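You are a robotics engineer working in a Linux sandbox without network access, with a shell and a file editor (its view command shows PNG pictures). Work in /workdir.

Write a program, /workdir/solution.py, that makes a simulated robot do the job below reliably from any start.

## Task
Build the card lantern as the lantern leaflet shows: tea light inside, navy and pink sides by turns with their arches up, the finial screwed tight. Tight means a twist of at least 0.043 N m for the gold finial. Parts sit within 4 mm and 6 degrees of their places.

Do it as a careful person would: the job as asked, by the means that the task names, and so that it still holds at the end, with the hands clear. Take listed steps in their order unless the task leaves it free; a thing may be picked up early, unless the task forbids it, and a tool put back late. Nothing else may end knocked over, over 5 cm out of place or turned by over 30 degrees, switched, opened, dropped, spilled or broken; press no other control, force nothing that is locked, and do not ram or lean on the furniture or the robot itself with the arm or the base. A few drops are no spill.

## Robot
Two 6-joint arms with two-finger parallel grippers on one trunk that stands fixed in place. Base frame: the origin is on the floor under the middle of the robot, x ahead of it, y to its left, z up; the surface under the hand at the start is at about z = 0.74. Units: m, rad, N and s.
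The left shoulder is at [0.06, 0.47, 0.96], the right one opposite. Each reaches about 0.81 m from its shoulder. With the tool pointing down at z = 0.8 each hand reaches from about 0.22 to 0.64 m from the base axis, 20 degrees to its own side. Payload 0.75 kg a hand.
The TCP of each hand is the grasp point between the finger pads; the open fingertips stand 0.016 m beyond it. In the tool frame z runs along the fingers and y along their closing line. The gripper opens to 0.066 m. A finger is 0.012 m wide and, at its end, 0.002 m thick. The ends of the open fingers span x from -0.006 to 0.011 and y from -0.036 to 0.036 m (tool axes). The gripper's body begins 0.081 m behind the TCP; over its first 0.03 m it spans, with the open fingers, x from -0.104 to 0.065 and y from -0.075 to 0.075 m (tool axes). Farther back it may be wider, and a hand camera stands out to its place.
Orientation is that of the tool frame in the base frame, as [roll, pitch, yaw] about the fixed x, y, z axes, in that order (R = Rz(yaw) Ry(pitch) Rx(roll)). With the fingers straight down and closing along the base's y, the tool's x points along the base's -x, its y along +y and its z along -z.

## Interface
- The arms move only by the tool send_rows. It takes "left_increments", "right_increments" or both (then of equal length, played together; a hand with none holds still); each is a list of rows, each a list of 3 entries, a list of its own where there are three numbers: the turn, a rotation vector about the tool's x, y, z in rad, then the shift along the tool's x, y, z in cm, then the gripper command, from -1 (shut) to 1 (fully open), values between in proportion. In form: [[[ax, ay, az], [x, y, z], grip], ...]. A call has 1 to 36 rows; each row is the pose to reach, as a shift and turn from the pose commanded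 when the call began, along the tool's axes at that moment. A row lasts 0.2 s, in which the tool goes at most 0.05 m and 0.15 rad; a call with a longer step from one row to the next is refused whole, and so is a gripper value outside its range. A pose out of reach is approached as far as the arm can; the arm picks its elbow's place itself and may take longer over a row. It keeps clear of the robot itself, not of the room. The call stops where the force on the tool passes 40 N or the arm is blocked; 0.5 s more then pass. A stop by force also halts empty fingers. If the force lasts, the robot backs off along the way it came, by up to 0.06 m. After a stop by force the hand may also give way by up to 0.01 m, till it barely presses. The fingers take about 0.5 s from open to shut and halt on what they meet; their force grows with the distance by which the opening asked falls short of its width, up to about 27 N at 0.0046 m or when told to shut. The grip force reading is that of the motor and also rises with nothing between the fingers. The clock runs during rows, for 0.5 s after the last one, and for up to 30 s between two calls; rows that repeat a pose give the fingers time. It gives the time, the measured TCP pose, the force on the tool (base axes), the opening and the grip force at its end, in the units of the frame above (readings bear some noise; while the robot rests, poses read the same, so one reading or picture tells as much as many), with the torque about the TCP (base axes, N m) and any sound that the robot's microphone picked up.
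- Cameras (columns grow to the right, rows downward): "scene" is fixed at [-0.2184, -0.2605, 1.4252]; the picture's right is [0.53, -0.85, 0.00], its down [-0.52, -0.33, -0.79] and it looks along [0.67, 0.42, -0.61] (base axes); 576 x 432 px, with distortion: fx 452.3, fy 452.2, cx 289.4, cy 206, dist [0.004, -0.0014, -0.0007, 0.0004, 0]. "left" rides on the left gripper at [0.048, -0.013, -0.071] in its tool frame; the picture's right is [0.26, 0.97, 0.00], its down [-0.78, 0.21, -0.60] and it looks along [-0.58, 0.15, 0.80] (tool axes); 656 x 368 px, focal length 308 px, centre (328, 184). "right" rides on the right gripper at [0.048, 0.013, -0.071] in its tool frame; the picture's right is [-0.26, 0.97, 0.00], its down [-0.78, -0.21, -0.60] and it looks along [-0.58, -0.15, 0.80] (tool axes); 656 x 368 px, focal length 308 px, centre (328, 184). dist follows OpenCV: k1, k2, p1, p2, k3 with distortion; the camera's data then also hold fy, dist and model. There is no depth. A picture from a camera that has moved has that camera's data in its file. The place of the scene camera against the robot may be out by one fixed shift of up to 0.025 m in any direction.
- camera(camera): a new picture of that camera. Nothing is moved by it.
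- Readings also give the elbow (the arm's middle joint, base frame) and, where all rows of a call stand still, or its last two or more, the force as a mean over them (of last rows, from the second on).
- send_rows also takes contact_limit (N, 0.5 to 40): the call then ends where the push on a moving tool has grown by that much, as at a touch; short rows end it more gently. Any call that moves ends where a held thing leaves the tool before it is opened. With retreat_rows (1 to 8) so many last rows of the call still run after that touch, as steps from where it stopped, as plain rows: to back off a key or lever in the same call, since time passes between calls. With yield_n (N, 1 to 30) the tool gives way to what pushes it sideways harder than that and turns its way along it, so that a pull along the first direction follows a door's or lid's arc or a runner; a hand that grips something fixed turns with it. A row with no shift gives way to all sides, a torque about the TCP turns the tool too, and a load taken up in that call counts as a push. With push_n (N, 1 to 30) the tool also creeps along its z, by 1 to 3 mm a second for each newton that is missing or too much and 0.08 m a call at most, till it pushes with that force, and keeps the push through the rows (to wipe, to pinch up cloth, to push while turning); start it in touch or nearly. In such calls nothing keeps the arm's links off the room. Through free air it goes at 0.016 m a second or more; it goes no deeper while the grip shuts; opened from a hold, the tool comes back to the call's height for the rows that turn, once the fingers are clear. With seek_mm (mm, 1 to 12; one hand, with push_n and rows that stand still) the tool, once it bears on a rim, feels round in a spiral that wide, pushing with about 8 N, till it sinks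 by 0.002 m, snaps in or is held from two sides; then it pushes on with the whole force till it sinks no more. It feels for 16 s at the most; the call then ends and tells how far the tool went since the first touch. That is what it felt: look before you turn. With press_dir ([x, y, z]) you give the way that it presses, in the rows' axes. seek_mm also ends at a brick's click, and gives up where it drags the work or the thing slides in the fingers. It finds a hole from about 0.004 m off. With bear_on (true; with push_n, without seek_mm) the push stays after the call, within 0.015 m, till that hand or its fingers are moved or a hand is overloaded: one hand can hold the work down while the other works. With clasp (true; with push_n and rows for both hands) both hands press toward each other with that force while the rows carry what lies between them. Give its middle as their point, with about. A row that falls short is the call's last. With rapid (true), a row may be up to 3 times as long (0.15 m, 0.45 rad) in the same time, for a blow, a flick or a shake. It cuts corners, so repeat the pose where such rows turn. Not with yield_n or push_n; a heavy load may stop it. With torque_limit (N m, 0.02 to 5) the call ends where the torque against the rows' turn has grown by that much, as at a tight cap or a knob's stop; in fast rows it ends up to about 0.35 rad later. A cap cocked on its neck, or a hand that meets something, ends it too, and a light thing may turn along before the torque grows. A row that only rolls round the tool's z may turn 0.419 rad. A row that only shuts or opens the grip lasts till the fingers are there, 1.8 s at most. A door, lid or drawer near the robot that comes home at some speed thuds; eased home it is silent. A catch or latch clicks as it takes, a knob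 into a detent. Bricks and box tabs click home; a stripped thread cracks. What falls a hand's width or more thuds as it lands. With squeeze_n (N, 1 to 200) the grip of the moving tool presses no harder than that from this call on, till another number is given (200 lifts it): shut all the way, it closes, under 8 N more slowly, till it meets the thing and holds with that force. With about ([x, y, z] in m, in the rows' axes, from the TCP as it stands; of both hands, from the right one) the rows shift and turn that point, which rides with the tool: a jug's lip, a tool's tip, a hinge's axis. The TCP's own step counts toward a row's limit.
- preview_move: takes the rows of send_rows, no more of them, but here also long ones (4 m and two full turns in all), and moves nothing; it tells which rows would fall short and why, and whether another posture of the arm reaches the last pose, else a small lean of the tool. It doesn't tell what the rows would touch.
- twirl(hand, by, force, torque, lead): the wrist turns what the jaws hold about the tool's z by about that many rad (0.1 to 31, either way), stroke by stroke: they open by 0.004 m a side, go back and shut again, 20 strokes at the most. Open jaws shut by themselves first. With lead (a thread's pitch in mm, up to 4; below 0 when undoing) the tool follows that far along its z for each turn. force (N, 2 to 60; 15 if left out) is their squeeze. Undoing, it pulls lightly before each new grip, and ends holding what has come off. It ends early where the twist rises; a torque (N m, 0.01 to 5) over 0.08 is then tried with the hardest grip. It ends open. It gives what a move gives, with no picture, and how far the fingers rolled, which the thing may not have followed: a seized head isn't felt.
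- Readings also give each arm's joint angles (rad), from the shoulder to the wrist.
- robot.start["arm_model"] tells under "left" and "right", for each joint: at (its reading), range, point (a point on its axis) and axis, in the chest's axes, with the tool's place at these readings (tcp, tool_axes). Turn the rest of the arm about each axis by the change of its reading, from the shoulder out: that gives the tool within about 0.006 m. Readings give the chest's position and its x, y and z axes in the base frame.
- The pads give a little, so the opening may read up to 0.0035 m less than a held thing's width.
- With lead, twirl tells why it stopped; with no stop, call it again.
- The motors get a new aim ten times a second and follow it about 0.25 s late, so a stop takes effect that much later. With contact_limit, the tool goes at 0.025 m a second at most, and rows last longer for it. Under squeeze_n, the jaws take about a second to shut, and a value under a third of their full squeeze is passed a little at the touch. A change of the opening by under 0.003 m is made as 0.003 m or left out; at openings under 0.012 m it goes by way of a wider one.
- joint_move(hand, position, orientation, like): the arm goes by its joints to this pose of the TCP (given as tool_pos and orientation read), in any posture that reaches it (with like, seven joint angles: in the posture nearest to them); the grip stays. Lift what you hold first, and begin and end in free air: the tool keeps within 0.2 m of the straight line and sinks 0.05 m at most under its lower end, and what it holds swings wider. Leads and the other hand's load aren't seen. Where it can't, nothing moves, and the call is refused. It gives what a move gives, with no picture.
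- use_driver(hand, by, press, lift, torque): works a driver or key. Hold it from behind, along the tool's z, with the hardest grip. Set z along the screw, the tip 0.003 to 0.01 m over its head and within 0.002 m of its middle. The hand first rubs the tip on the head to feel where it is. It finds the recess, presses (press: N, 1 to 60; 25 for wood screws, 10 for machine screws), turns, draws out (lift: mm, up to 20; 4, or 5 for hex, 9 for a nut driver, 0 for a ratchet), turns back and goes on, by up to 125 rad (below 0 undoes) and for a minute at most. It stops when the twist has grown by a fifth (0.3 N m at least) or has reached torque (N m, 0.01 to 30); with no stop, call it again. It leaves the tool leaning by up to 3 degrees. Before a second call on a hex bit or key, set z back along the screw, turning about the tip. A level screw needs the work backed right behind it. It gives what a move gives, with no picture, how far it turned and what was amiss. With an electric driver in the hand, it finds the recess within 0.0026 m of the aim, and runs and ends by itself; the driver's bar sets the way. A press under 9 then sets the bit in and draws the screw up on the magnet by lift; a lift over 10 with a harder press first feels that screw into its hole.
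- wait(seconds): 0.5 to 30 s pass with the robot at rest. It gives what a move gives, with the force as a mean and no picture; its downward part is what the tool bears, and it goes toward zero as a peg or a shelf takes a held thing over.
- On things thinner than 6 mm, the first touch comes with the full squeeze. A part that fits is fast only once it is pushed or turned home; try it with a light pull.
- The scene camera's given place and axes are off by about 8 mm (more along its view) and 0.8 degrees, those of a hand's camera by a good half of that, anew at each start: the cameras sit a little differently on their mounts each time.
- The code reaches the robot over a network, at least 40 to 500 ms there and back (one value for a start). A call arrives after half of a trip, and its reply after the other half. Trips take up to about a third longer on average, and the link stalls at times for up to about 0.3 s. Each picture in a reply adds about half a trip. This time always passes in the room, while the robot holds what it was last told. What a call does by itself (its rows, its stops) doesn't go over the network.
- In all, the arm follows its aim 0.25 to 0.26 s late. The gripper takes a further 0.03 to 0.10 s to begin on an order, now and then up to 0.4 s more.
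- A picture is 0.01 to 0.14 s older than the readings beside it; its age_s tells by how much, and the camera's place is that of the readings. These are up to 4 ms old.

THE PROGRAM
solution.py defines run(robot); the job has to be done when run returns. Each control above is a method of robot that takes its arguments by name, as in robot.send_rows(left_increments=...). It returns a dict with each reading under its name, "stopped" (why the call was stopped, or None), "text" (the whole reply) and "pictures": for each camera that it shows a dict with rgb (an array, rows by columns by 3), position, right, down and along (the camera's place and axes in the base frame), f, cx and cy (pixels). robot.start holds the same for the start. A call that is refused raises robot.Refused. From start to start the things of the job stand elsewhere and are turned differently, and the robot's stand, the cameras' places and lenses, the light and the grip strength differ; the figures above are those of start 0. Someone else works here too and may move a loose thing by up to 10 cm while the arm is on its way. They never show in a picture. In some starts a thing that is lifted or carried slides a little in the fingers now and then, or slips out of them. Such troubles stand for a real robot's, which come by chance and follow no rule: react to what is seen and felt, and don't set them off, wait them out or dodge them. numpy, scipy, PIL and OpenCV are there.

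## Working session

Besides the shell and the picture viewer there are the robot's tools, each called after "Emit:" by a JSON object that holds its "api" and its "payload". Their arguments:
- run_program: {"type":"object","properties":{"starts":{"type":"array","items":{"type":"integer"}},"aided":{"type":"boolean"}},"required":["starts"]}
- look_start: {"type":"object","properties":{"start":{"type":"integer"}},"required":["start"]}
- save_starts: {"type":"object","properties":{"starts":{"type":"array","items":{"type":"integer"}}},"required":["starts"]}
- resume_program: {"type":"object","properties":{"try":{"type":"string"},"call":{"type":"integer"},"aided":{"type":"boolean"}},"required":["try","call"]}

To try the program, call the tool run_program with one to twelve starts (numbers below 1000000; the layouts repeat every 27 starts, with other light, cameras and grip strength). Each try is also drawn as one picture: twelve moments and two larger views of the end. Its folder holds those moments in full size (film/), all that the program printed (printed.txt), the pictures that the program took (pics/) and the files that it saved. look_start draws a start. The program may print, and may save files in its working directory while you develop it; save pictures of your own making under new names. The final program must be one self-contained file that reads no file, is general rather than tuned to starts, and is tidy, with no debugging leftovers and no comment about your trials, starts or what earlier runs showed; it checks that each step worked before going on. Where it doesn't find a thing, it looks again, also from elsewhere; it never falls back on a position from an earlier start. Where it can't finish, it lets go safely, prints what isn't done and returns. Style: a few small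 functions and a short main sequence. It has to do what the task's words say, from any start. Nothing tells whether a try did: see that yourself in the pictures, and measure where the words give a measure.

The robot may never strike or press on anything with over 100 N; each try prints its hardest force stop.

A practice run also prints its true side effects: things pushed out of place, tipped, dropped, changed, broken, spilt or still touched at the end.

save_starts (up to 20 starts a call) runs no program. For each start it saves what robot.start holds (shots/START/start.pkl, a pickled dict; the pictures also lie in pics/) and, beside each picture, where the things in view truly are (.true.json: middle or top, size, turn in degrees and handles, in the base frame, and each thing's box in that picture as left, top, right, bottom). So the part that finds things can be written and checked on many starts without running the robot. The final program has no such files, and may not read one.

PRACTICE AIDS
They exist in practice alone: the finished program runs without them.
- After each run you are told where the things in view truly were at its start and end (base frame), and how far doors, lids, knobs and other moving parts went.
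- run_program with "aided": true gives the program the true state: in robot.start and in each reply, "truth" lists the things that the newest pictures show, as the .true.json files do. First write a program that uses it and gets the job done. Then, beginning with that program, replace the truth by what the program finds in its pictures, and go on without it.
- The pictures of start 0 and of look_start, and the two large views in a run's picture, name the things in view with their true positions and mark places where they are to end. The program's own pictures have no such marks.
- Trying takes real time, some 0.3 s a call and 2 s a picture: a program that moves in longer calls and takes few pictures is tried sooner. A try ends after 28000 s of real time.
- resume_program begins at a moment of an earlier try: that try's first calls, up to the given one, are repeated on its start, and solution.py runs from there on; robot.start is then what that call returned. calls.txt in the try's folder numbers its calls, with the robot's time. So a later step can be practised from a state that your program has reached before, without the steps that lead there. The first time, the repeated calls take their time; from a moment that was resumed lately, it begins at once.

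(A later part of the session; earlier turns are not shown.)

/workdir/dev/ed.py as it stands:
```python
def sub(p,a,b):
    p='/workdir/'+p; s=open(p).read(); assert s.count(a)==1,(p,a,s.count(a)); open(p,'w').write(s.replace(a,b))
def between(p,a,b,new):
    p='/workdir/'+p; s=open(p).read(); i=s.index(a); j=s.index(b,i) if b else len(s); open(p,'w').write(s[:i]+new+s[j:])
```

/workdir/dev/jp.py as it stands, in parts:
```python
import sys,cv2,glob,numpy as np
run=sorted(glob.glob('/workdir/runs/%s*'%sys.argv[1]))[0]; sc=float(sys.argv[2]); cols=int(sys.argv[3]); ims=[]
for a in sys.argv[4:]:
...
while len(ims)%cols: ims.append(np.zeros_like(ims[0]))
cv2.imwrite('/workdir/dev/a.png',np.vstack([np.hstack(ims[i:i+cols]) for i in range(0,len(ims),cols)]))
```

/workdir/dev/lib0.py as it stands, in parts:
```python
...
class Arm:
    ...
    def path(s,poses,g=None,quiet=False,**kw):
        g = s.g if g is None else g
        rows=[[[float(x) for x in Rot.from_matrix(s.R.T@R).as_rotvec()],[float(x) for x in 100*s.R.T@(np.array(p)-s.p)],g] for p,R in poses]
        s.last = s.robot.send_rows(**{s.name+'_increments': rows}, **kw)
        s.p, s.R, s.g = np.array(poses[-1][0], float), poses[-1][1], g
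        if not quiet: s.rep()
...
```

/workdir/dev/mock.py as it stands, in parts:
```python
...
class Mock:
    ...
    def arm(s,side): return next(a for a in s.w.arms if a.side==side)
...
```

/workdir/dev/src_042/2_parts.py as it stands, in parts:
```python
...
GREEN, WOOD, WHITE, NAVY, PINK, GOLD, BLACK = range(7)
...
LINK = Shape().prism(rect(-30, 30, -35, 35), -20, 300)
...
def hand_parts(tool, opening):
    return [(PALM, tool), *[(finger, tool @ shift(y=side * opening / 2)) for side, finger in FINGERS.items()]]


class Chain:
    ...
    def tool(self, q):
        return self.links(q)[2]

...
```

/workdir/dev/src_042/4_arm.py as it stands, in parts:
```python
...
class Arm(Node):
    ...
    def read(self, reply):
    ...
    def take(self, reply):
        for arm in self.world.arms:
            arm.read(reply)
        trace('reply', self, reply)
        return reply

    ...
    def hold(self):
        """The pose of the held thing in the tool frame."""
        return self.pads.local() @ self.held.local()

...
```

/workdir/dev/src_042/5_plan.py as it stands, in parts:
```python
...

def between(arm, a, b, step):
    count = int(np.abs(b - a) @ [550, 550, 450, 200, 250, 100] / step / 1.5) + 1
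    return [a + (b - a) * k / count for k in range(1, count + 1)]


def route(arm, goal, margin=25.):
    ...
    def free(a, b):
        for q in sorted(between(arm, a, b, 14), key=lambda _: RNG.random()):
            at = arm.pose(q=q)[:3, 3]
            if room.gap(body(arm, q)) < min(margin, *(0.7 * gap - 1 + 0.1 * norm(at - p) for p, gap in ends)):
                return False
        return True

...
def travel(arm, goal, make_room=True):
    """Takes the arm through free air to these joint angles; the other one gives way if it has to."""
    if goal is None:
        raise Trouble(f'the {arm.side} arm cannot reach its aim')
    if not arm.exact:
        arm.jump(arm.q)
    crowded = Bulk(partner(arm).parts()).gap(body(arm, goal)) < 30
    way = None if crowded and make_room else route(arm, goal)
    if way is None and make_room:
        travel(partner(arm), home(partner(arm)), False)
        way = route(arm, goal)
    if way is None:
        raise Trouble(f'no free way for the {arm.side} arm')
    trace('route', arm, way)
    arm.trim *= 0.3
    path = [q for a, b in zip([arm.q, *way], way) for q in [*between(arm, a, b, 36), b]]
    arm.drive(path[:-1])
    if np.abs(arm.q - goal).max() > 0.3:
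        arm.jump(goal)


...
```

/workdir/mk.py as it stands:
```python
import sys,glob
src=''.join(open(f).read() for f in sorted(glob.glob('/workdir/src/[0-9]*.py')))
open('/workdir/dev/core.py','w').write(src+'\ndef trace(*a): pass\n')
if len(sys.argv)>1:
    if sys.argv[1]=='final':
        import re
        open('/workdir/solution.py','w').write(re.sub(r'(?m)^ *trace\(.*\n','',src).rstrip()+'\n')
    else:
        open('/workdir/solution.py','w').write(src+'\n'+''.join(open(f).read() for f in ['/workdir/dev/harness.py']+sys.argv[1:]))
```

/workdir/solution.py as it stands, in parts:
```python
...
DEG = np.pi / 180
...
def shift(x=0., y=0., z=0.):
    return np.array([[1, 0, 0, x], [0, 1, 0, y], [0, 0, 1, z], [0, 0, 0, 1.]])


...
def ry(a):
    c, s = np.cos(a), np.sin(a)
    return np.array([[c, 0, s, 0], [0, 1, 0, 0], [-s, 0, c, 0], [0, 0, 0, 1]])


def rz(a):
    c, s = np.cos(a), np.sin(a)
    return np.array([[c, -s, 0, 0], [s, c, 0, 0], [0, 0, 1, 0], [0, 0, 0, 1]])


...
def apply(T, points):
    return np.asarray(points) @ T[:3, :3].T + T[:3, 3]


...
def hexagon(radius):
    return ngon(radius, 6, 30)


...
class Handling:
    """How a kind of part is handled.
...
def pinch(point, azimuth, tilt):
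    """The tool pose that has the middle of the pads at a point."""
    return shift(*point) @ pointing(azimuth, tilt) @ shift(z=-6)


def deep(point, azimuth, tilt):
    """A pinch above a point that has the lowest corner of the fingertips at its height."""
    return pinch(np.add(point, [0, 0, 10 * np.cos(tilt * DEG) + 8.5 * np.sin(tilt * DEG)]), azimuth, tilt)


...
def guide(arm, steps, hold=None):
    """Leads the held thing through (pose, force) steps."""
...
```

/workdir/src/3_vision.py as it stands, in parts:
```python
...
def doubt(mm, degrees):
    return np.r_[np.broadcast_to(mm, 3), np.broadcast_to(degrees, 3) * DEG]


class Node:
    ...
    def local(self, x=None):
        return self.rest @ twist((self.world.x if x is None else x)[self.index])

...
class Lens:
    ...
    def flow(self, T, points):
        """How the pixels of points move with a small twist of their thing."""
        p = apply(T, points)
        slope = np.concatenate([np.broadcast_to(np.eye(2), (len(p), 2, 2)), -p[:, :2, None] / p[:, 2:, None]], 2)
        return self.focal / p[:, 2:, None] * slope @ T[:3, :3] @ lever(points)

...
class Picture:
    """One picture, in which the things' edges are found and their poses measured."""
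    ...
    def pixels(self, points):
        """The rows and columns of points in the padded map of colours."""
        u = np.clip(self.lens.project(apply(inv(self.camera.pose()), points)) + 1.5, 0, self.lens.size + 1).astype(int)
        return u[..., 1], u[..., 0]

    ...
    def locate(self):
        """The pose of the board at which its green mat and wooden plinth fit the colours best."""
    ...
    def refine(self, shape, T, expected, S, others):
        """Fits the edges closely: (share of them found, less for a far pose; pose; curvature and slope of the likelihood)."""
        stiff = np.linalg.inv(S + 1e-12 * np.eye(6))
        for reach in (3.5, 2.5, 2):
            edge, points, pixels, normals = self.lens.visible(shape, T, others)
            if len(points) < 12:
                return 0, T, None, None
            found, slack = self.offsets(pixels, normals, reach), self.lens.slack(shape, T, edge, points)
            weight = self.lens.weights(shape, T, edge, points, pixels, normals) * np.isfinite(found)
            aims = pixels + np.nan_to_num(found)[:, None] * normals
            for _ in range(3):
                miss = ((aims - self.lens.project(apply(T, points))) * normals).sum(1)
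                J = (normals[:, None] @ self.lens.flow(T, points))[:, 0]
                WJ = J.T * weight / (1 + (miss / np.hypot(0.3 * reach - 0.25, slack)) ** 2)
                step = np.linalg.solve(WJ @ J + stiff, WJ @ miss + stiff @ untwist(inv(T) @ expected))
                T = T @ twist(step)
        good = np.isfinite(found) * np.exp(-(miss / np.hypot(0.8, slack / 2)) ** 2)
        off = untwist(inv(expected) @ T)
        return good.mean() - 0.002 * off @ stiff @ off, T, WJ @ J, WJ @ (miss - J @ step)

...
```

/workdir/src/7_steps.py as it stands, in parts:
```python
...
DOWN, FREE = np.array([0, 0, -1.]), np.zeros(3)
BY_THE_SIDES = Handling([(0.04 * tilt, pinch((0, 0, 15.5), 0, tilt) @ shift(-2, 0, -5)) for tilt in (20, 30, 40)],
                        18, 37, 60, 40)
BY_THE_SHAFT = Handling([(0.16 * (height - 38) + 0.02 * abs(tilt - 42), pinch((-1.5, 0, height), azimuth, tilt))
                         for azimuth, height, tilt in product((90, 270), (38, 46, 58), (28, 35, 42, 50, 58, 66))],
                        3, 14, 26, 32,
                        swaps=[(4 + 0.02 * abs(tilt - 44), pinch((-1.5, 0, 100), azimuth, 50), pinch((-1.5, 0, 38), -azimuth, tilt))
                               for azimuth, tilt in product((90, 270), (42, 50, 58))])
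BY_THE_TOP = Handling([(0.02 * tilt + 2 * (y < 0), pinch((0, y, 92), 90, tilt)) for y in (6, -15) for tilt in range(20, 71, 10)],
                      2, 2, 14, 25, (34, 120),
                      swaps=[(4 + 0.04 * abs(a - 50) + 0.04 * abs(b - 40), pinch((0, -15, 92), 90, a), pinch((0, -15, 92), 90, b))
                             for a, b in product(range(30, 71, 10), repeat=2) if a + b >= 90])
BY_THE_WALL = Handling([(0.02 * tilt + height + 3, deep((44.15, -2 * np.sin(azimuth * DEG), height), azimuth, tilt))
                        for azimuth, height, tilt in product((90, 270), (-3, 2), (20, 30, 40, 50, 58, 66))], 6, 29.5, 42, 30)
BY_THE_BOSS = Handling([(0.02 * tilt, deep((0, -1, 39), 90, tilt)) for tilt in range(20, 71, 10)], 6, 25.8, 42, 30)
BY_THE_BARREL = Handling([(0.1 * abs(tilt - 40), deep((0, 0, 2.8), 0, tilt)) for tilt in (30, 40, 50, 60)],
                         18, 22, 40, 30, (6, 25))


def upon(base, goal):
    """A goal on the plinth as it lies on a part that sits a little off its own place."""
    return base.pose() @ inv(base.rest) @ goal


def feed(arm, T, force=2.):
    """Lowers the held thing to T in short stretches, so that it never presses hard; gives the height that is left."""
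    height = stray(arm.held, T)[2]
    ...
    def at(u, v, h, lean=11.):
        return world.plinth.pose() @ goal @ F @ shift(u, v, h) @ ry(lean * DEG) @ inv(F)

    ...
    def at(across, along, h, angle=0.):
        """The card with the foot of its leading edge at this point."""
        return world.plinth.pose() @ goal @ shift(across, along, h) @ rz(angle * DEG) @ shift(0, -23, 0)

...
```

```bash
cd /workdir; python - <<'E'
import sys; sys.path.insert(0,'dev')
from ed import sub
sub('src/5_plan.py','def between(arm, a, b, step):\n','def between(a, b, step):\n    """Joint angles from a to b, so close that the hand moves by about `step` from one to the next."""\n')
sub('src/5_plan.py','between(arm, a, b, 14)','between(a, b, 14)')
sub('src/5_plan.py','between(arm, a, b, 36)','between(a, b, 36)')
E
python mk.py final; awk 'length>120 {print NR": "$0}' solution.py
```

```text
246:     s = Shape(NAVY).loft([(hexagon(70.8), 6.9), (hexagon(70.8), 8.8), (hexagon(14.9), 38.7)], slack=0.15, skip=[2, 3, 4])
249:         s.lines([[x, y] for y in (-1, 1) for x in (2, 61)], rz((30 + 60 * k) * DEG) @ shift(14.9, 0, 39) @ ry(28.1 * DEG),
445:         return next(((arm.pads.index, doubt([5, 0.2, 5], [1, 6, 1])) for arm in self.world.arms if arm.held is self), None)
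536:         self.oriented = np.dstack([strength * np.exp(4 * np.cos(angle - k * np.pi / 4) - 4) for k in range(8)]).astype('f')
562:             score = cv2.filter2D((seen == GREEN).astype('f') - (seen == WOOD), -1, pattern, borderType=cv2.BORDER_CONSTANT)
572:             cv2.fillConvexPoly(free, cv2.convexHull(np.c_[self.pixels(apply(T, other.points))[::-1]].astype('i')), BLACK)
601:         profile = sum(cv2.remap(self.linear, (line + k * side).astype('f'), None, cv2.INTER_CUBIC) for k in (-1, 0, 1)) / 3
618:         _, spread, axes = np.linalg.svd((normals[:, None] @ self.lens.flow(T, points))[:, 0] @ root, full_matrices=False)
625:             turned = points.astype('f') @ (T[:3, :3] @ Rotation.from_rotvec(moves[:, 3:]).as_matrix()).swapaxes(1, 2).astype('f')
638:         """Fits the edges closely: (share of them found, less for a far pose; pose; curvature and slope of the likelihood)."""
738:         return hand_parts(tool @ self.local(), self.opening if opening is None else opening) + [(LINK, upper), (LINK, fore)]
810:         J = np.array([apply(self.chain.tool(q + d), point) - apply(self.chain.tool(q), point) for d in 1e-5 * np.eye(6)])
1264:                         swaps=[(4 + 0.02 * abs(tilt - 44), pinch((-1.5, 0, 100), azimuth, 50), pinch((-1.5, 0, 38), -azimuth, tilt))
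1266: BY_THE_TOP = Handling([(0.02 * tilt + 2 * (y < 0), pinch((0, y, 92), 90, tilt)) for y in (6, -15) for tilt in range(20, 71, 10)],
1268:                       swaps=[(4 + 0.04 * abs(a - 50) + 0.04 * abs(b - 40), pinch((0, -15, 92), 90, a), pinch((0, -15, 92), 90, b))
1271:                         for azimuth, height, tilt in product((90, 270), (-3, 2), (20, 30, 40, 50, 58, 66))], 6, 29.5, 42, 30)
1300:     guide(arm, [(T @ shift(z=h), FREE) for h in (7, 5.5)] + [(T @ shift(*xy, 4), DOWN) for xy in [*ngon(1.3, 8), (0, 0)]])
1382:         guide(arm, [(at(0, 23, -7) @ ry(rocking * min(2.8 / (h + 7), 3 * DEG) * np.sin(3 * np.pi * f)) @ shift(z=h + 7), FREE)
1485:             self.axis, self.hold = shift(*upon(self.roof, self.goal)[:3, 3]), self.arm.hold() if self.arm.held else self.hold
1585:     board = world.board = Thing(world, 'board', BOARD, None, Picture(camera, scene).locate(), doubt([20, 20, 3], [0.1, 0.1, 1.5]))
```

```bash
cd /workdir; cp solution.py dev/before_wrap.py; python - <<'E'
import sys; sys.path.insert(0,'dev')
from ed import sub
P,V,A,S,M='src/2_parts.py','src/3_vision.py','src/4_arm.py','src/7_steps.py','src/8_main.py'
sub(P,"(hexagon(14.9), 38.7)], slack=0.15, skip=[2, 3, 4])","(hexagon(14.9), 38.7)],\n                         slack=0.15, skip=[2, 3, 4])")
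sub(P,"for x in (2, 61)], rz((30 + 60 * k) * DEG) @ shift(14.9, 0, 39) @ ry(28.1 * DEG),\n                0.3, closed=False)","for x in (2, 61)],\n                rz((30 + 60 * k) * DEG) @ shift(14.9, 0, 39) @ ry(28.1 * DEG), 0.3, closed=False)")
sub(V,"        return next(((arm.pads.index, doubt([5, 0.2, 5], [1, 6, 1])) for arm in self.world.arms if arm.held is self), None)",
"        for arm in self.world.arms:\n            if arm.held is self:\n                return arm.pads.index, doubt([5, 0.2, 5], [1, 6, 1])\n        return None")
sub(V,"np.exp(4 * np.cos(angle - k * np.pi / 4) - 4) for k in range(8)]).astype('f')","np.exp(4 * np.cos(angle - k * np.pi / 4) - 4)\n                                   for k in range(8)]).astype('f')")
sub(V,"(seen == WOOD), -1, pattern, borderType=cv2.BORDER_CONSTANT)","(seen == WOOD), -1, pattern,\n                                 borderType=cv2.BORDER_CONSTANT)")
sub(V,"            cv2.fillConvexPoly(free, cv2.convexHull(np.c_[self.pixels(apply(T, other.points))[::-1]].astype('i')), BLACK)",
"            corners = np.c_[self.pixels(apply(T, other.points))[::-1]].astype('i')\n            cv2.fillConvexPoly(free, cv2.convexHull(corners), BLACK)")
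sub(V,"None, cv2.INTER_CUBIC) for k in (-1, 0, 1)) / 3","None, cv2.INTER_CUBIC)\n                      for k in (-1, 0, 1)) / 3")
sub(V,"        _, spread, axes = np.linalg.svd((normals[:, None] @ self.lens.flow(T, points))[:, 0] @ root, full_matrices=False)",
"        J = (normals[:, None] @ self.lens.flow(T, points))[:, 0]\n        _, spread, axes = np.linalg.svd(J @ root, full_matrices=False)")
sub(V,"            turned = points.astype('f') @ (T[:3, :3] @ Rotation.from_rotvec(moves[:, 3:]).as_matrix()).swapaxes(1, 2).astype('f')",
"            turns = T[:3, :3] @ Rotation.from_rotvec(moves[:, 3:]).as_matrix()\n            turned = points.astype('f') @ turns.swapaxes(1, 2).astype('f')")
sub(V,'"""Fits the edges closely: (share of them found, less for a far pose; pose; curvature and slope of the likelihood)."""',
'"""Fits the edges closely.\n\n        Gives the share of them found (less for a far pose), the pose, and the curvature and slope of its likelihood.\n        """')
sub(A,"        return hand_parts(tool @ self.local(), self.opening if opening is None else opening) + [(LINK, upper), (LINK, fore)]",
"        opening = self.opening if opening is None else opening\n        return hand_parts(tool @ self.local(), opening) + [(LINK, upper), (LINK, fore)]")
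sub(A,"apply(self.chain.tool(q), point) for d in 1e-5 * np.eye(6)])","apply(self.chain.tool(q), point)\n                      for d in 1e-5 * np.eye(6)])")
s=open(S).read(); i=s.index('BY_THE_SIDES ='); j=s.index('\n\ndef upon')
s=s[:i]+'''BY_THE_SIDES = Handling(
    [(0.04 * tilt, pinch((0, 0, 15.5), 0, tilt) @ shift(-2, 0, -5)) for tilt in (20, 30, 40)],
    folds=18, width=37, opening=60, lift=40)
BY_THE_SHAFT = Handling(
    [(0.16 * (height - 38) + 0.02 * abs(tilt - 42), pinch((-1.5, 0, height), azimuth, tilt))
     for azimuth, height, tilt in product((90, 270), (38, 46, 58), (28, 35, 42, 50, 58, 66))],
    folds=3, width=14, opening=26, lift=32,
    swaps=[(4 + 0.02 * abs(tilt - 44), pinch((-1.5, 0, 100), azimuth, 50), pinch((-1.5, 0, 38), -azimuth, tilt))
           for azimuth, tilt in product((90, 270), (42, 50, 58))])
BY_THE_TOP = Handling(
    [(0.02 * tilt + 2 * (y < 0), pinch((0, y, 92), 90, tilt)) for y in (6, -15) for tilt in range(20, 71, 10)],
    folds=2, width=2, opening=14, lift=25, heights=(34, 120),
    swaps=[(4 + 0.04 * abs(a - 50) + 0.04 * abs(b - 40), pinch((0, -15, 92), 90, a), pinch((0, -15, 92), 90, b))
           for a, b in product(range(30, 71, 10), repeat=2) if a + b >= 90])
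BY_THE_WALL = Handling(
    [(0.02 * tilt + height + 3, deep((44.15, -2 * np.sin(azimuth * DEG), height), azimuth, tilt))
     for azimuth, height, tilt in product((90, 270), (-3, 2), (20, 30, 40, 50, 58, 66))],
    folds=6, width=29.5, opening=42, lift=30)
BY_THE_BOSS = Handling(
    [(0.02 * tilt, deep((0, -1, 39), 90, tilt)) for tilt in range(20, 71, 10)],
    folds=6, width=25.8, opening=42, lift=30)
BY_THE_BARREL = Handling(
    [(0.1 * abs(tilt - 40), deep((0, 0, 2.8), 0, tilt)) for tilt in (30, 40, 50, 60)],
    folds=18, width=22, opening=40, lift=30, heights=(6, 25))
'''+s[j:]
open(S,'w').write(s)
sub(S,"for h in (7, 5.5)] + [(T @ shift(*xy, 4), DOWN)","for h in (7, 5.5)]\n          + [(T @ shift(*xy, 4), DOWN)")
sub(S,'''        guide(arm, [(at(0, 23, -7) @ ry(rocking * min(2.8 / (h + 7), 3 * DEG) * np.sin(3 * np.pi * f)) @ shift(z=h + 7), FREE)
                    for f, h in zip(phases, top + (end - top) * phases)])''','''        levers = top + (end - top) * phases + 7
        leans = rocking * np.minimum(2.8 / levers, 3 * DEG) * np.sin(3 * np.pi * phases)
        guide(arm, [(at(0, 23, -7) @ ry(lean) @ shift(z=h), FREE) for lean, h in zip(leans, levers)])''')
sub(S,"            self.axis, self.hold = shift(*upon(self.roof, self.goal)[:3, 3]), self.arm.hold() if self.arm.held else self.hold",
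"            self.axis = shift(*upon(self.roof, self.goal)[:3, 3])\n            self.hold = self.arm.hold() if self.arm.held else self.hold")
sub(M,"Picture(camera, scene).locate(), doubt([20, 20, 3], [0.1, 0.1, 1.5]))","Picture(camera, scene).locate(),\n                                doubt([20, 20, 3], [0.1, 0.1, 1.5]))")
E
python mk.py final; awk 'length>120 {print NR": "$0}' solution.py; python - <<'E'
import importlib.util,numpy as np
def ld(p):
    s=importlib.util.spec_from_file_location('m',p); m=importlib.util.module_from_spec(s); s.loader.exec_module(m); return m
a,b=ld('/workdir/solution.py'),ld('/workdir/dev/before_wrap.py')
for n in dir(a):
    if n.startswith('BY_'):
        x,y=getattr(a,n),getattr(b,n); print(n,all(np.allclose(p[1],q[1]) and np.allclose(p[2],q[2]) and p[0]==q[0] for p,q in zip(x.pairs,y.pairs)),len(x.pairs)==len(y.pairs),(x.width,x.opening,x.lift,x.heights,len(x.turns))==(y.width,y.opening,y.lift,y.heights,len(y.turns)))
E
cd dev; OMP_NUM_THREADS=1 timeout 500 python mock.py 3 2>&1 | tail -5 | cut -c1-200; cp ../solution.py final_a.py
```

```text
BY_THE_BARREL True True True
BY_THE_BOSS True True True
BY_THE_SHAFT True True True
BY_THE_SIDES True True True
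BY_THE_TOP True True True
BY_THE_WALL True True True
    raise Trouble('the post does not go into its socket')
core.Trouble: the post does not go into its socket

Stopped, since the post could not be set. Not done: post, post, post, post, post, post, navy side, navy side, navy side, pink side, pink side, pink side, crown ring, roof, finial.
start 3 y0 10.0 robot time 246 calls 87 pics 27 cpu 15
```

Emit:
{"api": "run_program", "payload": {"starts": [200,201,202,203,204,205,206,207,208,209,210,211]}}

```text
start 200: the program ran to its end; ended at 1267 s after 638 calls; force stops 0; side effects: none; picture: runs/044_start200/film.png
truly, at the start (base frame, m): grooved post middle [0.518, 0.171, 0.81], turned -60.0 degrees; grooved post middle [0.518, 0.223, 0.81], turned -60.0 degrees; grooved post middle [0.518, 0.275, 0.81], turned -60.0 degrees; grooved post middle [0.576, 0.171, 0.81], turned -60.0 degrees; grooved post middle [0.576, 0.223, 0.81], turned -60.0 degrees; grooved post middle [0.576, 0.275, 0.81], turned -60.0 degrees; navy star side middle [0.514, -0.12, 0.8], turned -90.0 degrees; pink flower side middle [0.514, -0.196, 0.8], turned -90.0 degrees; navy star side middle [0.514, -0.272, 0.8], turned -90.0 degrees; pink flower side middle [0.58, -0.12, 0.8], turned -90.0 degrees; navy star side middle [0.58, -0.196, 0.8], turned -90.0 degrees; pink flower side middle [0.58, -0.272, 0.8], turned -90.0 degrees; battery tea light middle [0.388, 0.056, 0.768], turned 38.0 degrees; crown ring middle [0.385, 0.215, 0.762], turned -90.0 degrees; lantern roof middle [0.393, -0.234, 0.78], turned 93.0 degrees; gold finial middle [0.365, -0.032, 0.761], turned -90.0 degrees
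truly, at the end (base frame, m): grooved post middle [0.456, -0.005, 0.814], turned -159.0 degrees; grooved post middle [0.496, -0.036, 0.814], turned -99.0 degrees; grooved post middle [0.512, 0.067, 0.814], turned -159.0 degrees; grooved post middle [0.462, 0.048, 0.814], turned -99.0 degrees; grooved post middle [0.552, 0.035, 0.814], turned -99.0 degrees; navy star side middle [0.459, 0.021, 0.818], turned -99.0 degrees; pink flower side middle [0.487, 0.056, 0.818], turned -159.0 degrees; pink flower side middle [0.475, -0.021, 0.818], turned -39.0 degrees; navy star side middle [0.531, 0.05, 0.818], turned -39.0 degrees; crown ring middle [0.503, 0.014, 0.871], turned 142.0 degrees; lantern roof middle [0.503, 0.014, 0.899], turned 19.0 degrees; gold finial middle [0.503, 0.014, 0.932], turned -110.0 degrees; lantern project board middle [0.457, 0.01, 0.754], turned -90.0 degrees
Once more, since the pink side does not go into its grooves.
The lantern is built.

start 201: the program ran to its end; ended at 1375 s after 635 calls; force stops 0; side effects: none; picture: runs/044_start201/film.png
truly, at the start (base frame, m): grooved post middle [0.518, 0.172, 0.81], turned -60.0 degrees; grooved post middle [0.518, 0.224, 0.81], turned -60.0 degrees; grooved post middle [0.518, 0.276, 0.81], turned -60.0 degrees; grooved post middle [0.576, 0.172, 0.81], turned -60.0 degrees; grooved post middle [0.576, 0.224, 0.81], turned -60.0 degrees; grooved post middle [0.576, 0.276, 0.81], turned -60.0 degrees; navy star side middle [0.514, -0.12, 0.8], turned -90.0 degrees; pink flower side middle [0.514, -0.196, 0.8], turned -90.0 degrees; navy star side middle [0.514, -0.272, 0.8], turned -90.0 degrees; pink flower side middle [0.58, -0.12, 0.8], turned -90.0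 degrees; navy star side middle [0.58, -0.196, 0.8], turned -90.0 degrees; pink flower side middle [0.58, -0.272, 0.8], turned -90.0 degrees; battery tea light middle [0.365, 0.052, 0.768], turned -90.0 degrees; crown ring middle [0.385, 0.215, 0.762], turned -90.0 degrees; lantern roof middle [0.369, -0.24, 0.78], turned -177.0 degrees; gold finial middle [0.406, -0.006, 0.761], turned -172.0 degrees
truly, at the end (base frame, m): grooved post middle [0.55, -0.019, 0.814], turned -157.0 degrees; grooved post middle [0.501, -0.039, 0.814], turned -97.0 degrees; grooved post middle [0.465, 0.043, 0.814], turned -97.0 degrees; grooved post middle [0.458, -0.009, 0.814], turned -37.0 degrees; navy star side middle [0.462, 0.016, 0.818], turned -97.0 degrees; navy star side middle [0.524, -0.03, 0.818], turned -157.0 degrees; pink flower side middle [0.48, -0.025, 0.818], turned 143.0 degrees; crown ring middle [0.506, 0.011, 0.871], turned -97.0 degrees; lantern roof middle [0.506, 0.011, 0.899], turned -159.0 degrees; gold finial middle [0.506, 0.011, 0.932], turned 160.0 degrees
Once more, since the navy side does not sit at its place.
Once more, since the navy side does not go into its grooves.
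Once more, since the pink side does not go into its grooves.
The lantern is built.

start 202: the program ran to its end; ended at 1198 s after 560 calls; force stops 0; side effects: none; picture: runs/044_start202/film.png
truly, at the start (base frame, m): grooved post middle [0.518, 0.071, 0.81], turned -60.0 degrees; grooved post middle [0.518, 0.123, 0.81], turned -60.0 degrees; grooved post middle [0.518, 0.175, 0.81], turned -60.0 degrees; grooved post middle [0.576, 0.071, 0.81], turned -60.0 degrees; grooved post middle [0.576, 0.123, 0.81], turned -60.0 degrees; grooved post middle [0.576, 0.175, 0.81], turned -60.0 degrees; navy star side middle [0.514, -0.22, 0.8], turned -90.0 degrees; pink flower side middle [0.514, -0.296, 0.8], turned -90.0 degrees; navy star side middle [0.514, -0.372, 0.8], turned -90.0 degrees; pink flower side middle [0.58, -0.22, 0.8], turned -90.0 degrees; navy star side middle [0.58, -0.296, 0.8], turned -90.0 degrees; pink flower side middle [0.58, -0.372, 0.8], turned -90.0 degrees; battery tea light middle [0.365, -0.048, 0.768], turned -90.0 degrees; crown ring middle [0.385, 0.115, 0.762], turned -90.0 degrees; lantern roof middle [0.332, -0.297, 0.78], turned 145.0 degrees; gold finial middle [0.371, -0.154, 0.761], turned 8.0 degrees
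truly, at the end (base frame, m): grooved post middle [0.501, -0.134, 0.814], turned -99.0 degrees; grooved post middle [0.557, -0.062, 0.814], turned -98.0 degrees; grooved post middle [0.467, -0.05, 0.814], turned -99.0 degrees; grooved post middle [0.514, -0.031, 0.814], turned -38.0 degrees; grooved post middle [0.459, -0.102, 0.814], turned -39.0 degrees; navy star side middle [0.464, -0.077, 0.818], turned -99.0 degrees; pink flower side middle [0.492, -0.042, 0.818], turned -159.0 degrees; navy star side middle [0.536, -0.048, 0.818], turned -39.0 degrees; pink flower side middle [0.48, -0.119, 0.818], turned 141.0 degrees; crown ring middle [0.508, -0.084, 0.871], turned -99.0 degrees; lantern roof middle [0.508, -0.084, 0.899], turned 79.0 degrees; gold finial middle [0.508, -0.084, 0.932], turned 21.0 degrees; lantern project board middle [0.457, -0.09, 0.754], turned -90.0 degrees; lantern plinth middle [0.508, -0.083, 0.759], turned -98.0 degrees
Once more, since the post does not go into its socket.
The lantern is built.

start 203: the program ran to its end; ended at 1151 s after 580 calls; force stops 0; side effects: none; picture: runs/044_start203/film.png
truly, at the start (base frame, m): grooved post middle [0.518, 0.171, 0.81], turned -60.0 degrees; grooved post middle [0.518, 0.223, 0.81], turned -60.0 degrees; grooved post middle [0.518, 0.275, 0.81], turned -60.0 degrees; grooved post middle [0.576, 0.171, 0.81], turned -60.0 degrees; grooved post middle [0.576, 0.223, 0.81], turned -60.0 degrees; grooved post middle [0.576, 0.275, 0.81], turned -60.0 degrees; navy star side middle [0.514, -0.12, 0.8], turned -90.0 degrees; pink flower side middle [0.514, -0.196, 0.8], turned -90.0 degrees; navy star side middle [0.514, -0.272, 0.8], turned -90.0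 degrees; pink flower side middle [0.58, -0.12, 0.8], turned -90.0 degrees; navy star side middle [0.58, -0.196, 0.8], turned -90.0 degrees; pink flower side middle [0.58, -0.272, 0.8], turned -90.0 degrees; battery tea light middle [0.365, 0.052, 0.768], turned -90.0 degrees; crown ring middle [0.385, 0.215, 0.762], turned -90.0 degrees; lantern roof middle [0.4, -0.226, 0.78], turned -124.0 degrees; gold finial middle [0.414, -0.051, 0.761], turned 157.0 degrees
truly, at the end (base frame, m): grooved post middle [0.546, -0.018, 0.814], turned -160.0 degrees; grooved post middle [0.554, 0.034, 0.814], turned -100.0 degrees; grooved post middle [0.497, -0.036, 0.814], turned -100.0 degrees; grooved post middle [0.514, 0.066, 0.814], turned -160.0 degrees; grooved post middle [0.465, 0.048, 0.814], turned -100.0 degrees; grooved post middle [0.455, -0.004, 0.814], turned -40.0 degrees; navy star side middle [0.46, 0.022, 0.818], turned -100.0 degrees; pink flower side middle [0.489, 0.056, 0.818], turned -160.0 degrees; pink flower side middle [0.476, -0.02, 0.818], turned -39.0 degrees; navy star side middle [0.533, 0.049, 0.818], turned -40.0 degrees; crown ring middle [0.505, 0.014, 0.871], turned 140.0 degrees; lantern roof middle [0.505, 0.014, 0.899], turned -102.0 degrees; gold finial middle [0.505, 0.014, 0.932], turned 144.0 degrees; lantern project board middle [0.457, 0.01, 0.754], turned -90.0 degrees
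The lantern is built.

start 204: the program ran to its end; ended at 542 s after 211 calls; force stops 0; side effects: none; picture: runs/044_start204/film.png
truly, at the start (base frame, m): grooved post middle [0.518, 0.171, 0.81], turned -60.0 degrees; grooved post middle [0.518, 0.223, 0.81], turned -60.0 degrees; grooved post middle [0.518, 0.275, 0.81], turned -60.0 degrees; grooved post middle [0.576, 0.171, 0.81], turned -60.0 degrees; grooved post middle [0.576, 0.223, 0.81], turned -60.0 degrees; grooved post middle [0.576, 0.275, 0.81], turned -60.0 degrees; navy star side middle [0.514, -0.12, 0.8], turned -90.0 degrees; pink flower side middle [0.514, -0.196, 0.8], turned -90.0 degrees; navy star side middle [0.514, -0.272, 0.8], turned -90.0 degrees; pink flower side middle [0.58, -0.12, 0.8], turned -90.0 degrees; navy star side middle [0.58, -0.196, 0.8], turned -90.0 degrees; pink flower side middle [0.58, -0.272, 0.8], turned -90.0 degrees; battery tea light middle [0.401, 0.045, 0.768], turned 79.0 degrees; crown ring middle [0.385, 0.215, 0.762], turned -90.0 degrees; lantern roof middle [0.322, -0.215, 0.78], turned -41.0 degrees; gold finial middle [0.405, -0.059, 0.761], turned -54.0 degrees
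truly, at the end (base frame, m): grooved post middle [0.548, 0.015, 0.825], turned -153.0 degrees; grooved post middle [0.549, 0.044, 0.815], turned -91.0 degrees; grooved post middle [0.456, -0.079, 0.767], turned 59.0 degrees; grooved post middle [0.506, 0.068, 0.814], turned -152.0 degrees; grooved post middle [0.457, 0.045, 0.815], turned -91.0 degrees; grooved post middle [0.457, -0.01, 0.814], turned -31.0 degrees; navy star side middle [0.513, -0.12, 0.8], turned -90.0 degrees; pink flower side middle [0.513, -0.196, 0.8], turned -90.0 degrees; navy star side middle [0.503, 0.005, 0.794], turned -157.0 degrees; pink flower side middle [0.579, -0.12, 0.8], turned -90.0 degrees; navy star side middle [0.579, -0.196, 0.8], turned -90.0 degrees; pink flower side middle [0.579, -0.272, 0.8], turned -90.0 degrees; battery tea light middle [0.504, 0.015, 0.781], turned 98.0 degrees; crown ring middle [0.385, 0.215, 0.762], turned -90.0 degrees; lantern roof middle [0.322, -0.215, 0.78], turned -41.0 degrees; gold finial middle [0.405, -0.059, 0.761], turned -54.0 degrees
Once more, since the navy side does not go into its grooves.
Once more, since the navy side does not sit at its place.
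Once more, since there is no way to take the navy side.
Once more, since there is no way to take the navy side.
Once more, since there is no way to take the navy side.
Once more, since there is no way to take the navy side.
Stopped, since the navy side could not be set. Not done: navy side, navy side, navy side, pink side, pink side, pink side, crown ring, roof, finial.

start 205: the program ran to its end; ended at 1369 s after 634 calls; force stops 0; side effects: none; picture: runs/044_start205/film.png
truly, at the start (base frame, m): grooved post middle [0.518, 0.171, 0.81], turned -60.0 degrees; grooved post middle [0.518, 0.223, 0.81], turned -60.0 degrees; grooved post middle [0.518, 0.275, 0.81], turned -60.0 degrees; grooved post middle [0.576, 0.171, 0.81], turned -60.0 degrees; grooved post middle [0.576, 0.223, 0.81], turned -60.0 degrees; grooved post middle [0.576, 0.275, 0.81], turned -60.0 degrees; navy star side middle [0.514, -0.12, 0.8], turned -90.0 degrees; pink flower side middle [0.514, -0.196, 0.8], turned -90.0 degrees; navy star side middle [0.514, -0.272, 0.8], turned -90.0 degrees; pink flower side middle [0.58, -0.12, 0.8], turned -90.0 degrees; navy star side middle [0.58, -0.196, 0.8], turned -90.0 degrees; pink flower side middle [0.58, -0.272, 0.8], turned -90.0 degrees; battery tea light middle [0.384, 0.039, 0.768], turned -73.0 degrees; crown ring middle [0.385, 0.215, 0.762], turned -90.0 degrees; lantern roof middle [0.368, -0.222, 0.78], turned -128.0 degrees; gold finial middle [0.411, -0.084, 0.761], turned 106.0 degrees
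truly, at the end (base frame, m): grooved post middle [0.558, 0.041, 0.814], turned -96.0 degrees; grooved post middle [0.506, -0.033, 0.814], turned -96.0 degrees; grooved post middle [0.465, -0.004, 0.814], turned -155.0 degrees; grooved post middle [0.516, 0.07, 0.814], turned -156.0 degrees; grooved post middle [0.468, 0.049, 0.814], turned -96.0 degrees; navy star side middle [0.465, 0.022, 0.818], turned -96.0 degrees; pink flower side middle [0.491, 0.059, 0.818], turned -156.0 degrees; navy star side middle [0.529, -0.023, 0.818], turned -156.0 degrees; pink flower side middle [0.484, -0.019, 0.818], turned -36.0 degrees; navy star side middle [0.536, 0.054, 0.818], turned -36.0 degrees; crown ring middle [0.51, 0.018, 0.871], turned -35.0 degrees; lantern roof middle [0.51, 0.018, 0.899], turned -98.0 degrees; gold finial middle [0.51, 0.018, 0.932], turned 89.0 degrees
Once more, since the crown ring does not go home.
The lantern is built.

start 206: the program ran to its end; ended at 1285 s after 590 calls; force stops 0; side effects: none; picture: runs/044_start206/film.png
truly, at the start (base frame, m): grooved post middle [0.518, 0.272, 0.81], turned -60.0 degrees; grooved post middle [0.518, 0.324, 0.81], turned -60.0 degrees; grooved post middle [0.518, 0.376, 0.81], turned -60.0 degrees; grooved post middle [0.576, 0.272, 0.81], turned -60.0 degrees; grooved post middle [0.576, 0.324, 0.81], turned -60.0 degrees; grooved post middle [0.576, 0.376, 0.81], turned -60.0 degrees; navy star side middle [0.514, -0.02, 0.8], turned -90.0 degrees; pink flower side middle [0.514, -0.096, 0.8], turned -90.0 degrees; navy star side middle [0.514, -0.172, 0.8], turned -90.0 degrees; pink flower side middle [0.58, -0.02, 0.8], turned -90.0 degrees; navy star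 side middle [0.58, -0.096, 0.8], turned -90.0 degrees; pink flower side middle [0.58, -0.172, 0.8], turned -90.0 degrees; battery tea light middle [0.365, 0.152, 0.768], turned -90.0 degrees; crown ring middle [0.385, 0.315, 0.762], turned -90.0 degrees; lantern roof middle [0.35, -0.138, 0.78], turned -163.0 degrees; gold finial middle [0.398, 0.057, 0.761], turned 21.0 degrees
truly, at the end (base frame, m): grooved post middle [0.551, 0.141, 0.814], turned -91.0 degrees; grooved post middle [0.461, 0.089, 0.814], turned -152.0 degrees; grooved post middle [0.507, 0.167, 0.814], turned -152.0 degrees; grooved post middle [0.46, 0.142, 0.814], turned -92.0 degrees; navy star side middle [0.46, 0.115, 0.818], turned -91.0 degrees; navy star side middle [0.528, 0.153, 0.818], turned -31.0 degrees; pink flower side middle [0.483, 0.154, 0.818], turned -151.0 degrees; crown ring middle [0.505, 0.114, 0.871], turned -91.0 degrees; lantern roof middle [0.505, 0.114, 0.899], turned -153.0 degrees; gold finial middle [0.505, 0.114, 0.932], turned 27.0 degrees; lantern project board middle [0.457, 0.11, 0.754], turned -90.0 degrees; lantern plinth middle [0.505, 0.114, 0.759], turned -90.0 degrees
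Once more, since the post does not go into its socket.
The lantern is built.

start 207: the program ran to its end; ended at 1388 s after 587 calls; force stops 0; side effects: none; picture: runs/044_start207/film.png
truly, at the start (base frame, m): grooved post middle [0.518, 0.171, 0.81], turned -60.0 degrees; grooved post middle [0.518, 0.223, 0.81], turned -60.0 degrees; grooved post middle [0.518, 0.275, 0.81], turned -60.0 degrees; grooved post middle [0.576, 0.171, 0.81], turned -60.0 degrees; grooved post middle [0.576, 0.223, 0.81], turned -60.0 degrees; grooved post middle [0.576, 0.275, 0.81], turned -60.0 degrees; navy star side middle [0.514, -0.12, 0.8], turned -90.0 degrees; pink flower side middle [0.514, -0.196, 0.8], turned -90.0 degrees; navy star side middle [0.514, -0.272, 0.8], turned -90.0 degrees; pink flower side middle [0.58, -0.12, 0.8], turned -90.0 degrees; navy star side middle [0.58, -0.196, 0.8], turned -90.0 degrees; pink flower side middle [0.58, -0.272, 0.8], turned -90.0 degrees; battery tea light middle [0.375, 0.03, 0.768], turned 154.0 degrees; crown ring middle [0.385, 0.215, 0.762], turned -90.0 degrees; lantern roof middle [0.319, -0.223, 0.78], turned 113.0 degrees; gold finial middle [0.391, -0.067, 0.761], turned -72.0 degrees
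truly, at the end (base frame, m): grooved post middle [0.545, -0.015, 0.814], turned -158.0 degrees; grooved post middle [0.55, 0.038, 0.814], turned -98.0 degrees; grooved post middle [0.496, -0.034, 0.814], turned -98.0 degrees; grooved post middle [0.455, -0.004, 0.814], turned -158.0 degrees; grooved post middle [0.51, 0.068, 0.814], turned -158.0 degrees; grooved post middle [0.461, 0.049, 0.814], turned -98.0 degrees; navy star side middle [0.457, 0.022, 0.818], turned -98.0 degrees; pink flower side middle [0.485, 0.057, 0.818], turned -158.0 degrees; navy star side middle [0.519, -0.026, 0.818], turned -158.0 degrees; pink flower side middle [0.475, -0.02, 0.818], turned -37.0 degrees; navy star side middle [0.529, 0.052, 0.818], turned -38.0 degrees; crown ring middle [0.502, 0.016, 0.871], turned -98.0 degrees; lantern roof middle [0.502, 0.016, 0.899], turned 140.0 degrees; gold finial middle [0.502, 0.016, 0.932], turned -92.0 degrees
Once more, since the pink side sticks.
The lantern is built.

start 208: the program ran to its end; ended at 1329 s after 559 calls; force stops 0; side effects: none; picture: runs/044_start208/film.png
truly, at the start (base frame, m): grooved post middle [0.518, 0.271, 0.81], turned -60.0 degrees; grooved post middle [0.518, 0.323, 0.81], turned -60.0 degrees; grooved post middle [0.518, 0.375, 0.81], turned -60.0 degrees; grooved post middle [0.576, 0.271, 0.81], turned -60.0 degrees; grooved post middle [0.576, 0.323, 0.81], turned -60.0 degrees; grooved post middle [0.576, 0.375, 0.81], turned -60.0 degrees; navy star side middle [0.514, -0.02, 0.8], turned -90.0 degrees; pink flower side middle [0.514, -0.096, 0.8], turned -90.0 degrees; navy star side middle [0.514, -0.172, 0.8], turned -90.0 degrees; pink flower side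 middle [0.58, -0.02, 0.8], turned -90.0 degrees; navy star side middle [0.58, -0.096, 0.8], turned -90.0 degrees; pink flower side middle [0.58, -0.172, 0.8], turned -90.0 degrees; battery tea light middle [0.382, 0.145, 0.768], turned -69.0 degrees; crown ring middle [0.385, 0.315, 0.762], turned -90.0 degrees; lantern roof middle [0.35, -0.1, 0.78], turned 57.0 degrees; gold finial middle [0.377, 0.081, 0.761], turned -99.0 degrees
truly, at the end (base frame, m): grooved post middle [0.55, 0.087, 0.814], turned -155.0 degrees; grooved post middle [0.502, 0.065, 0.814], turned -95.0 degrees; grooved post middle [0.46, 0.094, 0.814], turned -155.0 degrees; grooved post middle [0.462, 0.146, 0.814], turned -95.0 degrees; navy star side middle [0.46, 0.119, 0.818], turned -95.0 degrees; navy star side middle [0.525, 0.075, 0.818], turned -155.0 degrees; pink flower side middle [0.48, 0.078, 0.818], turned -35.0 degrees; crown ring middle [0.505, 0.116, 0.871], turned -95.0 degrees; lantern roof middle [0.505, 0.116, 0.899], turned 83.0 degrees; gold finial middle [0.505, 0.116, 0.932], turned -82.0 degrees; lantern project board middle [0.457, 0.11, 0.754], turned -90.0 degrees; lantern plinth middle [0.505, 0.116, 0.759], turned -94.0 degrees
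Once more, since the pink side sticks.
The lantern is built.

start 209: the program ran to its end; ended at 1224 s after 590 calls; force stops 0; side effects: none; picture: runs/044_start209/film.png
truly, at the start (base frame, m): grooved post middle [0.518, 0.171, 0.81], turned -60.0 degrees; grooved post middle [0.518, 0.223, 0.81], turned -60.0 degrees; grooved post middle [0.518, 0.275, 0.81], turned -60.0 degrees; grooved post middle [0.576, 0.171, 0.81], turned -60.0 degrees; grooved post middle [0.576, 0.223, 0.81], turned -60.0 degrees; grooved post middle [0.576, 0.275, 0.81], turned -60.0 degrees; navy star side middle [0.514, -0.12, 0.8], turned -90.0 degrees; pink flower side middle [0.516, -0.196, 0.8], turned -90.0 degrees; navy star side middle [0.516, -0.272, 0.8], turned -90.0 degrees; pink flower side middle [0.58, -0.12, 0.8], turned -90.0 degrees; navy star side middle [0.58, -0.196, 0.8], turned -90.0 degrees; pink flower side middle [0.58, -0.272, 0.8], turned -90.0 degrees; battery tea light middle [0.401, 0.029, 0.768], turned 79.0 degrees; crown ring middle [0.385, 0.215, 0.762], turned -90.0 degrees; lantern roof middle [0.33, -0.237, 0.78], turned 144.0 degrees; gold finial middle [0.4, -0.084, 0.761], turned -20.0 degrees
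truly, at the end (base frame, m): grooved post middle [0.545, -0.026, 0.814], turned -158.0 degrees; grooved post middle [0.551, 0.027, 0.814], turned -98.0 degrees; grooved post middle [0.496, -0.045, 0.814], turned -98.0 degrees; grooved post middle [0.456, -0.014, 0.814], turned -158.0 degrees; grooved post middle [0.51, 0.058, 0.814], turned -158.0 degrees; grooved post middle [0.461, 0.038, 0.814], turned -98.0 degrees; navy star side middle [0.458, 0.011, 0.818], turned -98.0 degrees; pink flower side middle [0.485, 0.047, 0.818], turned -158.0 degrees; navy star side middle [0.519, -0.036, 0.818], turned -158.0 degrees; pink flower side middle [0.475, -0.03, 0.818], turned -38.0 degrees; navy star side middle [0.53, 0.041, 0.818], turned -38.0 degrees; crown ring middle [0.502, 0.005, 0.871], turned -38.0 degrees; lantern roof middle [0.502, 0.005, 0.899], turned 80.0 degrees; gold finial middle [0.502, 0.005, 0.932], turned 70.0 degrees
Once more, since the navy side does not go into its grooves.
The lantern is built.

start 210: the program ran to its end; ended at 1314 s after 606 calls; force stops 0; side effects: none; picture: runs/044_start210/film.png
truly, at the start (base frame, m): grooved post middle [0.518, 0.271, 0.81], turned -60.0 degrees; grooved post middle [0.518, 0.323, 0.81], turned -60.0 degrees; grooved post middle [0.518, 0.375, 0.81], turned -60.0 degrees; grooved post middle [0.576, 0.271, 0.81], turned -60.0 degrees; grooved post middle [0.576, 0.323, 0.81], turned -60.0 degrees; grooved post middle [0.576, 0.375, 0.81], turned -60.0 degrees; navy star side middle [0.514, -0.02, 0.8], turned -90.0 degrees; pink flower side middle [0.514, -0.096, 0.8], turned -90.0 degrees; navy star side middle [0.514, -0.172, 0.8], turned -90.0 degrees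; pink flower side middle [0.58, -0.02, 0.8], turned -90.0 degrees; navy star side middle [0.58, -0.096, 0.8], turned -90.0 degrees; pink flower side middle [0.58, -0.172, 0.8], turned -90.0 degrees; battery tea light middle [0.399, 0.152, 0.768], turned -94.0 degrees; crown ring middle [0.385, 0.315, 0.762], turned -90.0 degrees; lantern roof middle [0.318, -0.136, 0.78], turned 104.0 degrees; gold finial middle [0.397, 0.056, 0.761], turned 157.0 degrees
truly, at the end (base frame, m): grooved post middle [0.504, 0.062, 0.814], turned -96.0 degrees; grooved post middle [0.514, 0.165, 0.814], turned -155.0 degrees; grooved post middle [0.466, 0.143, 0.814], turned -96.0 degrees; grooved post middle [0.46, 0.091, 0.814], turned -36.0 degrees; navy star side middle [0.463, 0.116, 0.818], turned -95.0 degrees; pink flower side middle [0.482, 0.075, 0.818], turned -36.0 degrees; pink flower side middle [0.49, 0.153, 0.818], turned -155.0 degrees; crown ring middle [0.508, 0.112, 0.871], turned 145.0 degrees; lantern roof middle [0.508, 0.112, 0.899], turned 142.0 degrees; gold finial middle [0.508, 0.112, 0.932], turned 175.0 degrees; lantern project board middle [0.457, 0.11, 0.754], turned -90.0 degrees; lantern plinth middle [0.508, 0.112, 0.759], turned -95.0 degrees
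Once more, since the navy side does not sit at its place.
Once more, since the pink side does not sit at its place.
The lantern is built.

start 211: the program ran to its end; ended at 1155 s after 546 calls; force stops 0; side effects: none; picture: runs/044_start211/film.png
truly, at the start (base frame, m): grooved post middle [0.518, 0.071, 0.81], turned -60.0 degrees; grooved post middle [0.518, 0.123, 0.81], turned -60.0 degrees; grooved post middle [0.518, 0.175, 0.81], turned -60.0 degrees; grooved post middle [0.576, 0.071, 0.81], turned -60.0 degrees; grooved post middle [0.576, 0.123, 0.81], turned -60.0 degrees; grooved post middle [0.576, 0.175, 0.81], turned -60.0 degrees; navy star side middle [0.514, -0.22, 0.8], turned -90.0 degrees; pink flower side middle [0.514, -0.296, 0.8], turned -90.0 degrees; navy star side middle [0.514, -0.372, 0.8], turned -90.0 degrees; pink flower side middle [0.58, -0.22, 0.8], turned -90.0 degrees; navy star side middle [0.58, -0.296, 0.8], turned -90.0 degrees; pink flower side middle [0.58, -0.372, 0.8], turned -90.0 degrees; battery tea light middle [0.379, -0.043, 0.768], turned -78.0 degrees; crown ring middle [0.385, 0.115, 0.762], turned -90.0 degrees; lantern roof middle [0.339, -0.329, 0.78], turned -78.0 degrees; gold finial middle [0.376, -0.176, 0.761], turned 159.0 degrees
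truly, at the end (base frame, m): grooved post middle [0.501, -0.14, 0.814], turned -99.0 degrees; grooved post middle [0.556, -0.069, 0.814], turned -99.0 degrees; grooved post middle [0.467, -0.056, 0.814], turned -99.0 degrees; grooved post middle [0.514, -0.037, 0.814], turned -39.0 degrees; grooved post middle [0.458, -0.108, 0.814], turned -39.0 degrees; navy star side middle [0.463, -0.084, 0.818], turned -99.0 degrees; pink flower side middle [0.48, -0.125, 0.818], turned 141.0 degrees; navy star side middle [0.536, -0.054, 0.818], turned -39.0 degrees; pink flower side middle [0.491, -0.048, 0.818], turned -159.0 degrees; crown ring middle [0.508, -0.09, 0.871], turned -99.0 degrees; lantern roof middle [0.508, -0.09, 0.899], turned -161.0 degrees; gold finial middle [0.508, -0.09, 0.932], turned 174.0 degrees; lantern plinth middle [0.508, -0.09, 0.759], turned -98.0 degrees; lantern project board middle [0.457, -0.09, 0.754], turned -90.0 degrees
The lantern is built.
```

```bash
cd /workdir; ls runs/044_start204/pics/*.png | tail -22 | xargs -n1 basename | tr '\n' ' '; tail -52 runs/044_start204/calls.txt | cut -c1-110
```

```text
158_left.png 165_left.png 177_left.png 179_left.png 186_left.png 196_left.png 199_right.png 210_left.png 215_left.png 217_left.png 219_left.png 222_left.png 224_left.png 226_left.png 228_left.png 233_left.png 237_left.png 239_left.png 241_left.png 246_left.png 248_left.png 251_left.png 160 388.2 s camera
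161 390.3 s send_rows
162 396.2 s send_rows
163 396.5 s camera
164 399.4 s send_rows
165 400.4 s send_rows
166 401.4 s send_rows
167 402.8 s send_rows
168 405.1 s send_rows
169 406.1 s send_rows
170 413.3 s send_rows
171 420.3 s send_rows
172 422.1 s send_rows
173 422.4 s camera
174 424.6 s send_rows
175 426.8 s send_rows
176 434.1 s send_rows
177 434.4 s camera
178 439.7 s send_rows
179 440.0 s camera
180 445.4 s send_rows
181 445.7 s camera
182 451.0 s send_rows
183 451.4 s camera
184 456.8 s send_rows
185 457.1 s camera
186 462.4 s send_rows
187 462.7 s camera
188 468.1 s send_rows
189 468.4 s camera
190 473.4 s send_rows
191 475.5 s send_rows
192 477.4 s send_rows
193 477.7 s camera
194 480.0 s send_rows
195 482.2 s send_rows
196 489.5 s send_rows
197 489.8 s camera
198 493.6 s send_rows
199 493.9 s camera
200 497.6 s send_rows
201 497.9 s camera
202 499.7 s send_rows
203 501.1 s send_rows
204 503.8 s send_rows
205 504.1 s camera
206 516.4 s send_rows
207 516.7 s camera
208 528.0 s send_rows
209 528.3 s camera
210 535.2 s send_rows
211 541.4 s send_rows
```

```bash
cd /workdir; cat > dev/pp.py <<'E'
import sys,cv2,glob,numpy as np
run=sorted(glob.glob('/workdir/runs/%s*'%sys.argv[1]))[0]; sc=float(sys.argv[2]); cols=int(sys.argv[3]); ims=[]
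for a in sys.argv[4:]:
    v=[int(x) for x in a.split(',')]; im=cv2.imread(glob.glob(run+'/pics/%03d_*.png'%v[0])[0])[::-1,::-1]
    if len(v)>1: im=im[v[2]:v[2]+v[4],v[1]:v[1]+v[3]]
    im=cv2.resize(im,None,fx=sc,fy=sc,interpolation=cv2.INTER_AREA if sc<1 else cv2.INTER_CUBIC); cv2.putText(im,str(v[0]),(5,20),0,.6,(0,255,255),2); ims.append(im)
h,w=max(i.shape[0] for i in ims),max(i.shape[1] for i in ims)
ims=[np.pad(i,((0,h-i.shape[0]),(0,w-i.shape[1]),(0,0))) for i in ims]
while len(ims)%cols: ims.append(np.zeros_like(ims[0]))
cv2.imwrite('/workdir/dev/a.png',np.vstack([np.hstack(ims[i:i+cols]) for i in range(0,len(ims),cols)]))
E
python dev/pp.py 044_start204 1 4 $(for n in 210 215 217 219 222 224 226 228 233 237 239 241; do echo $n,150,0,340,368; done)
```

```text
(no output)
```

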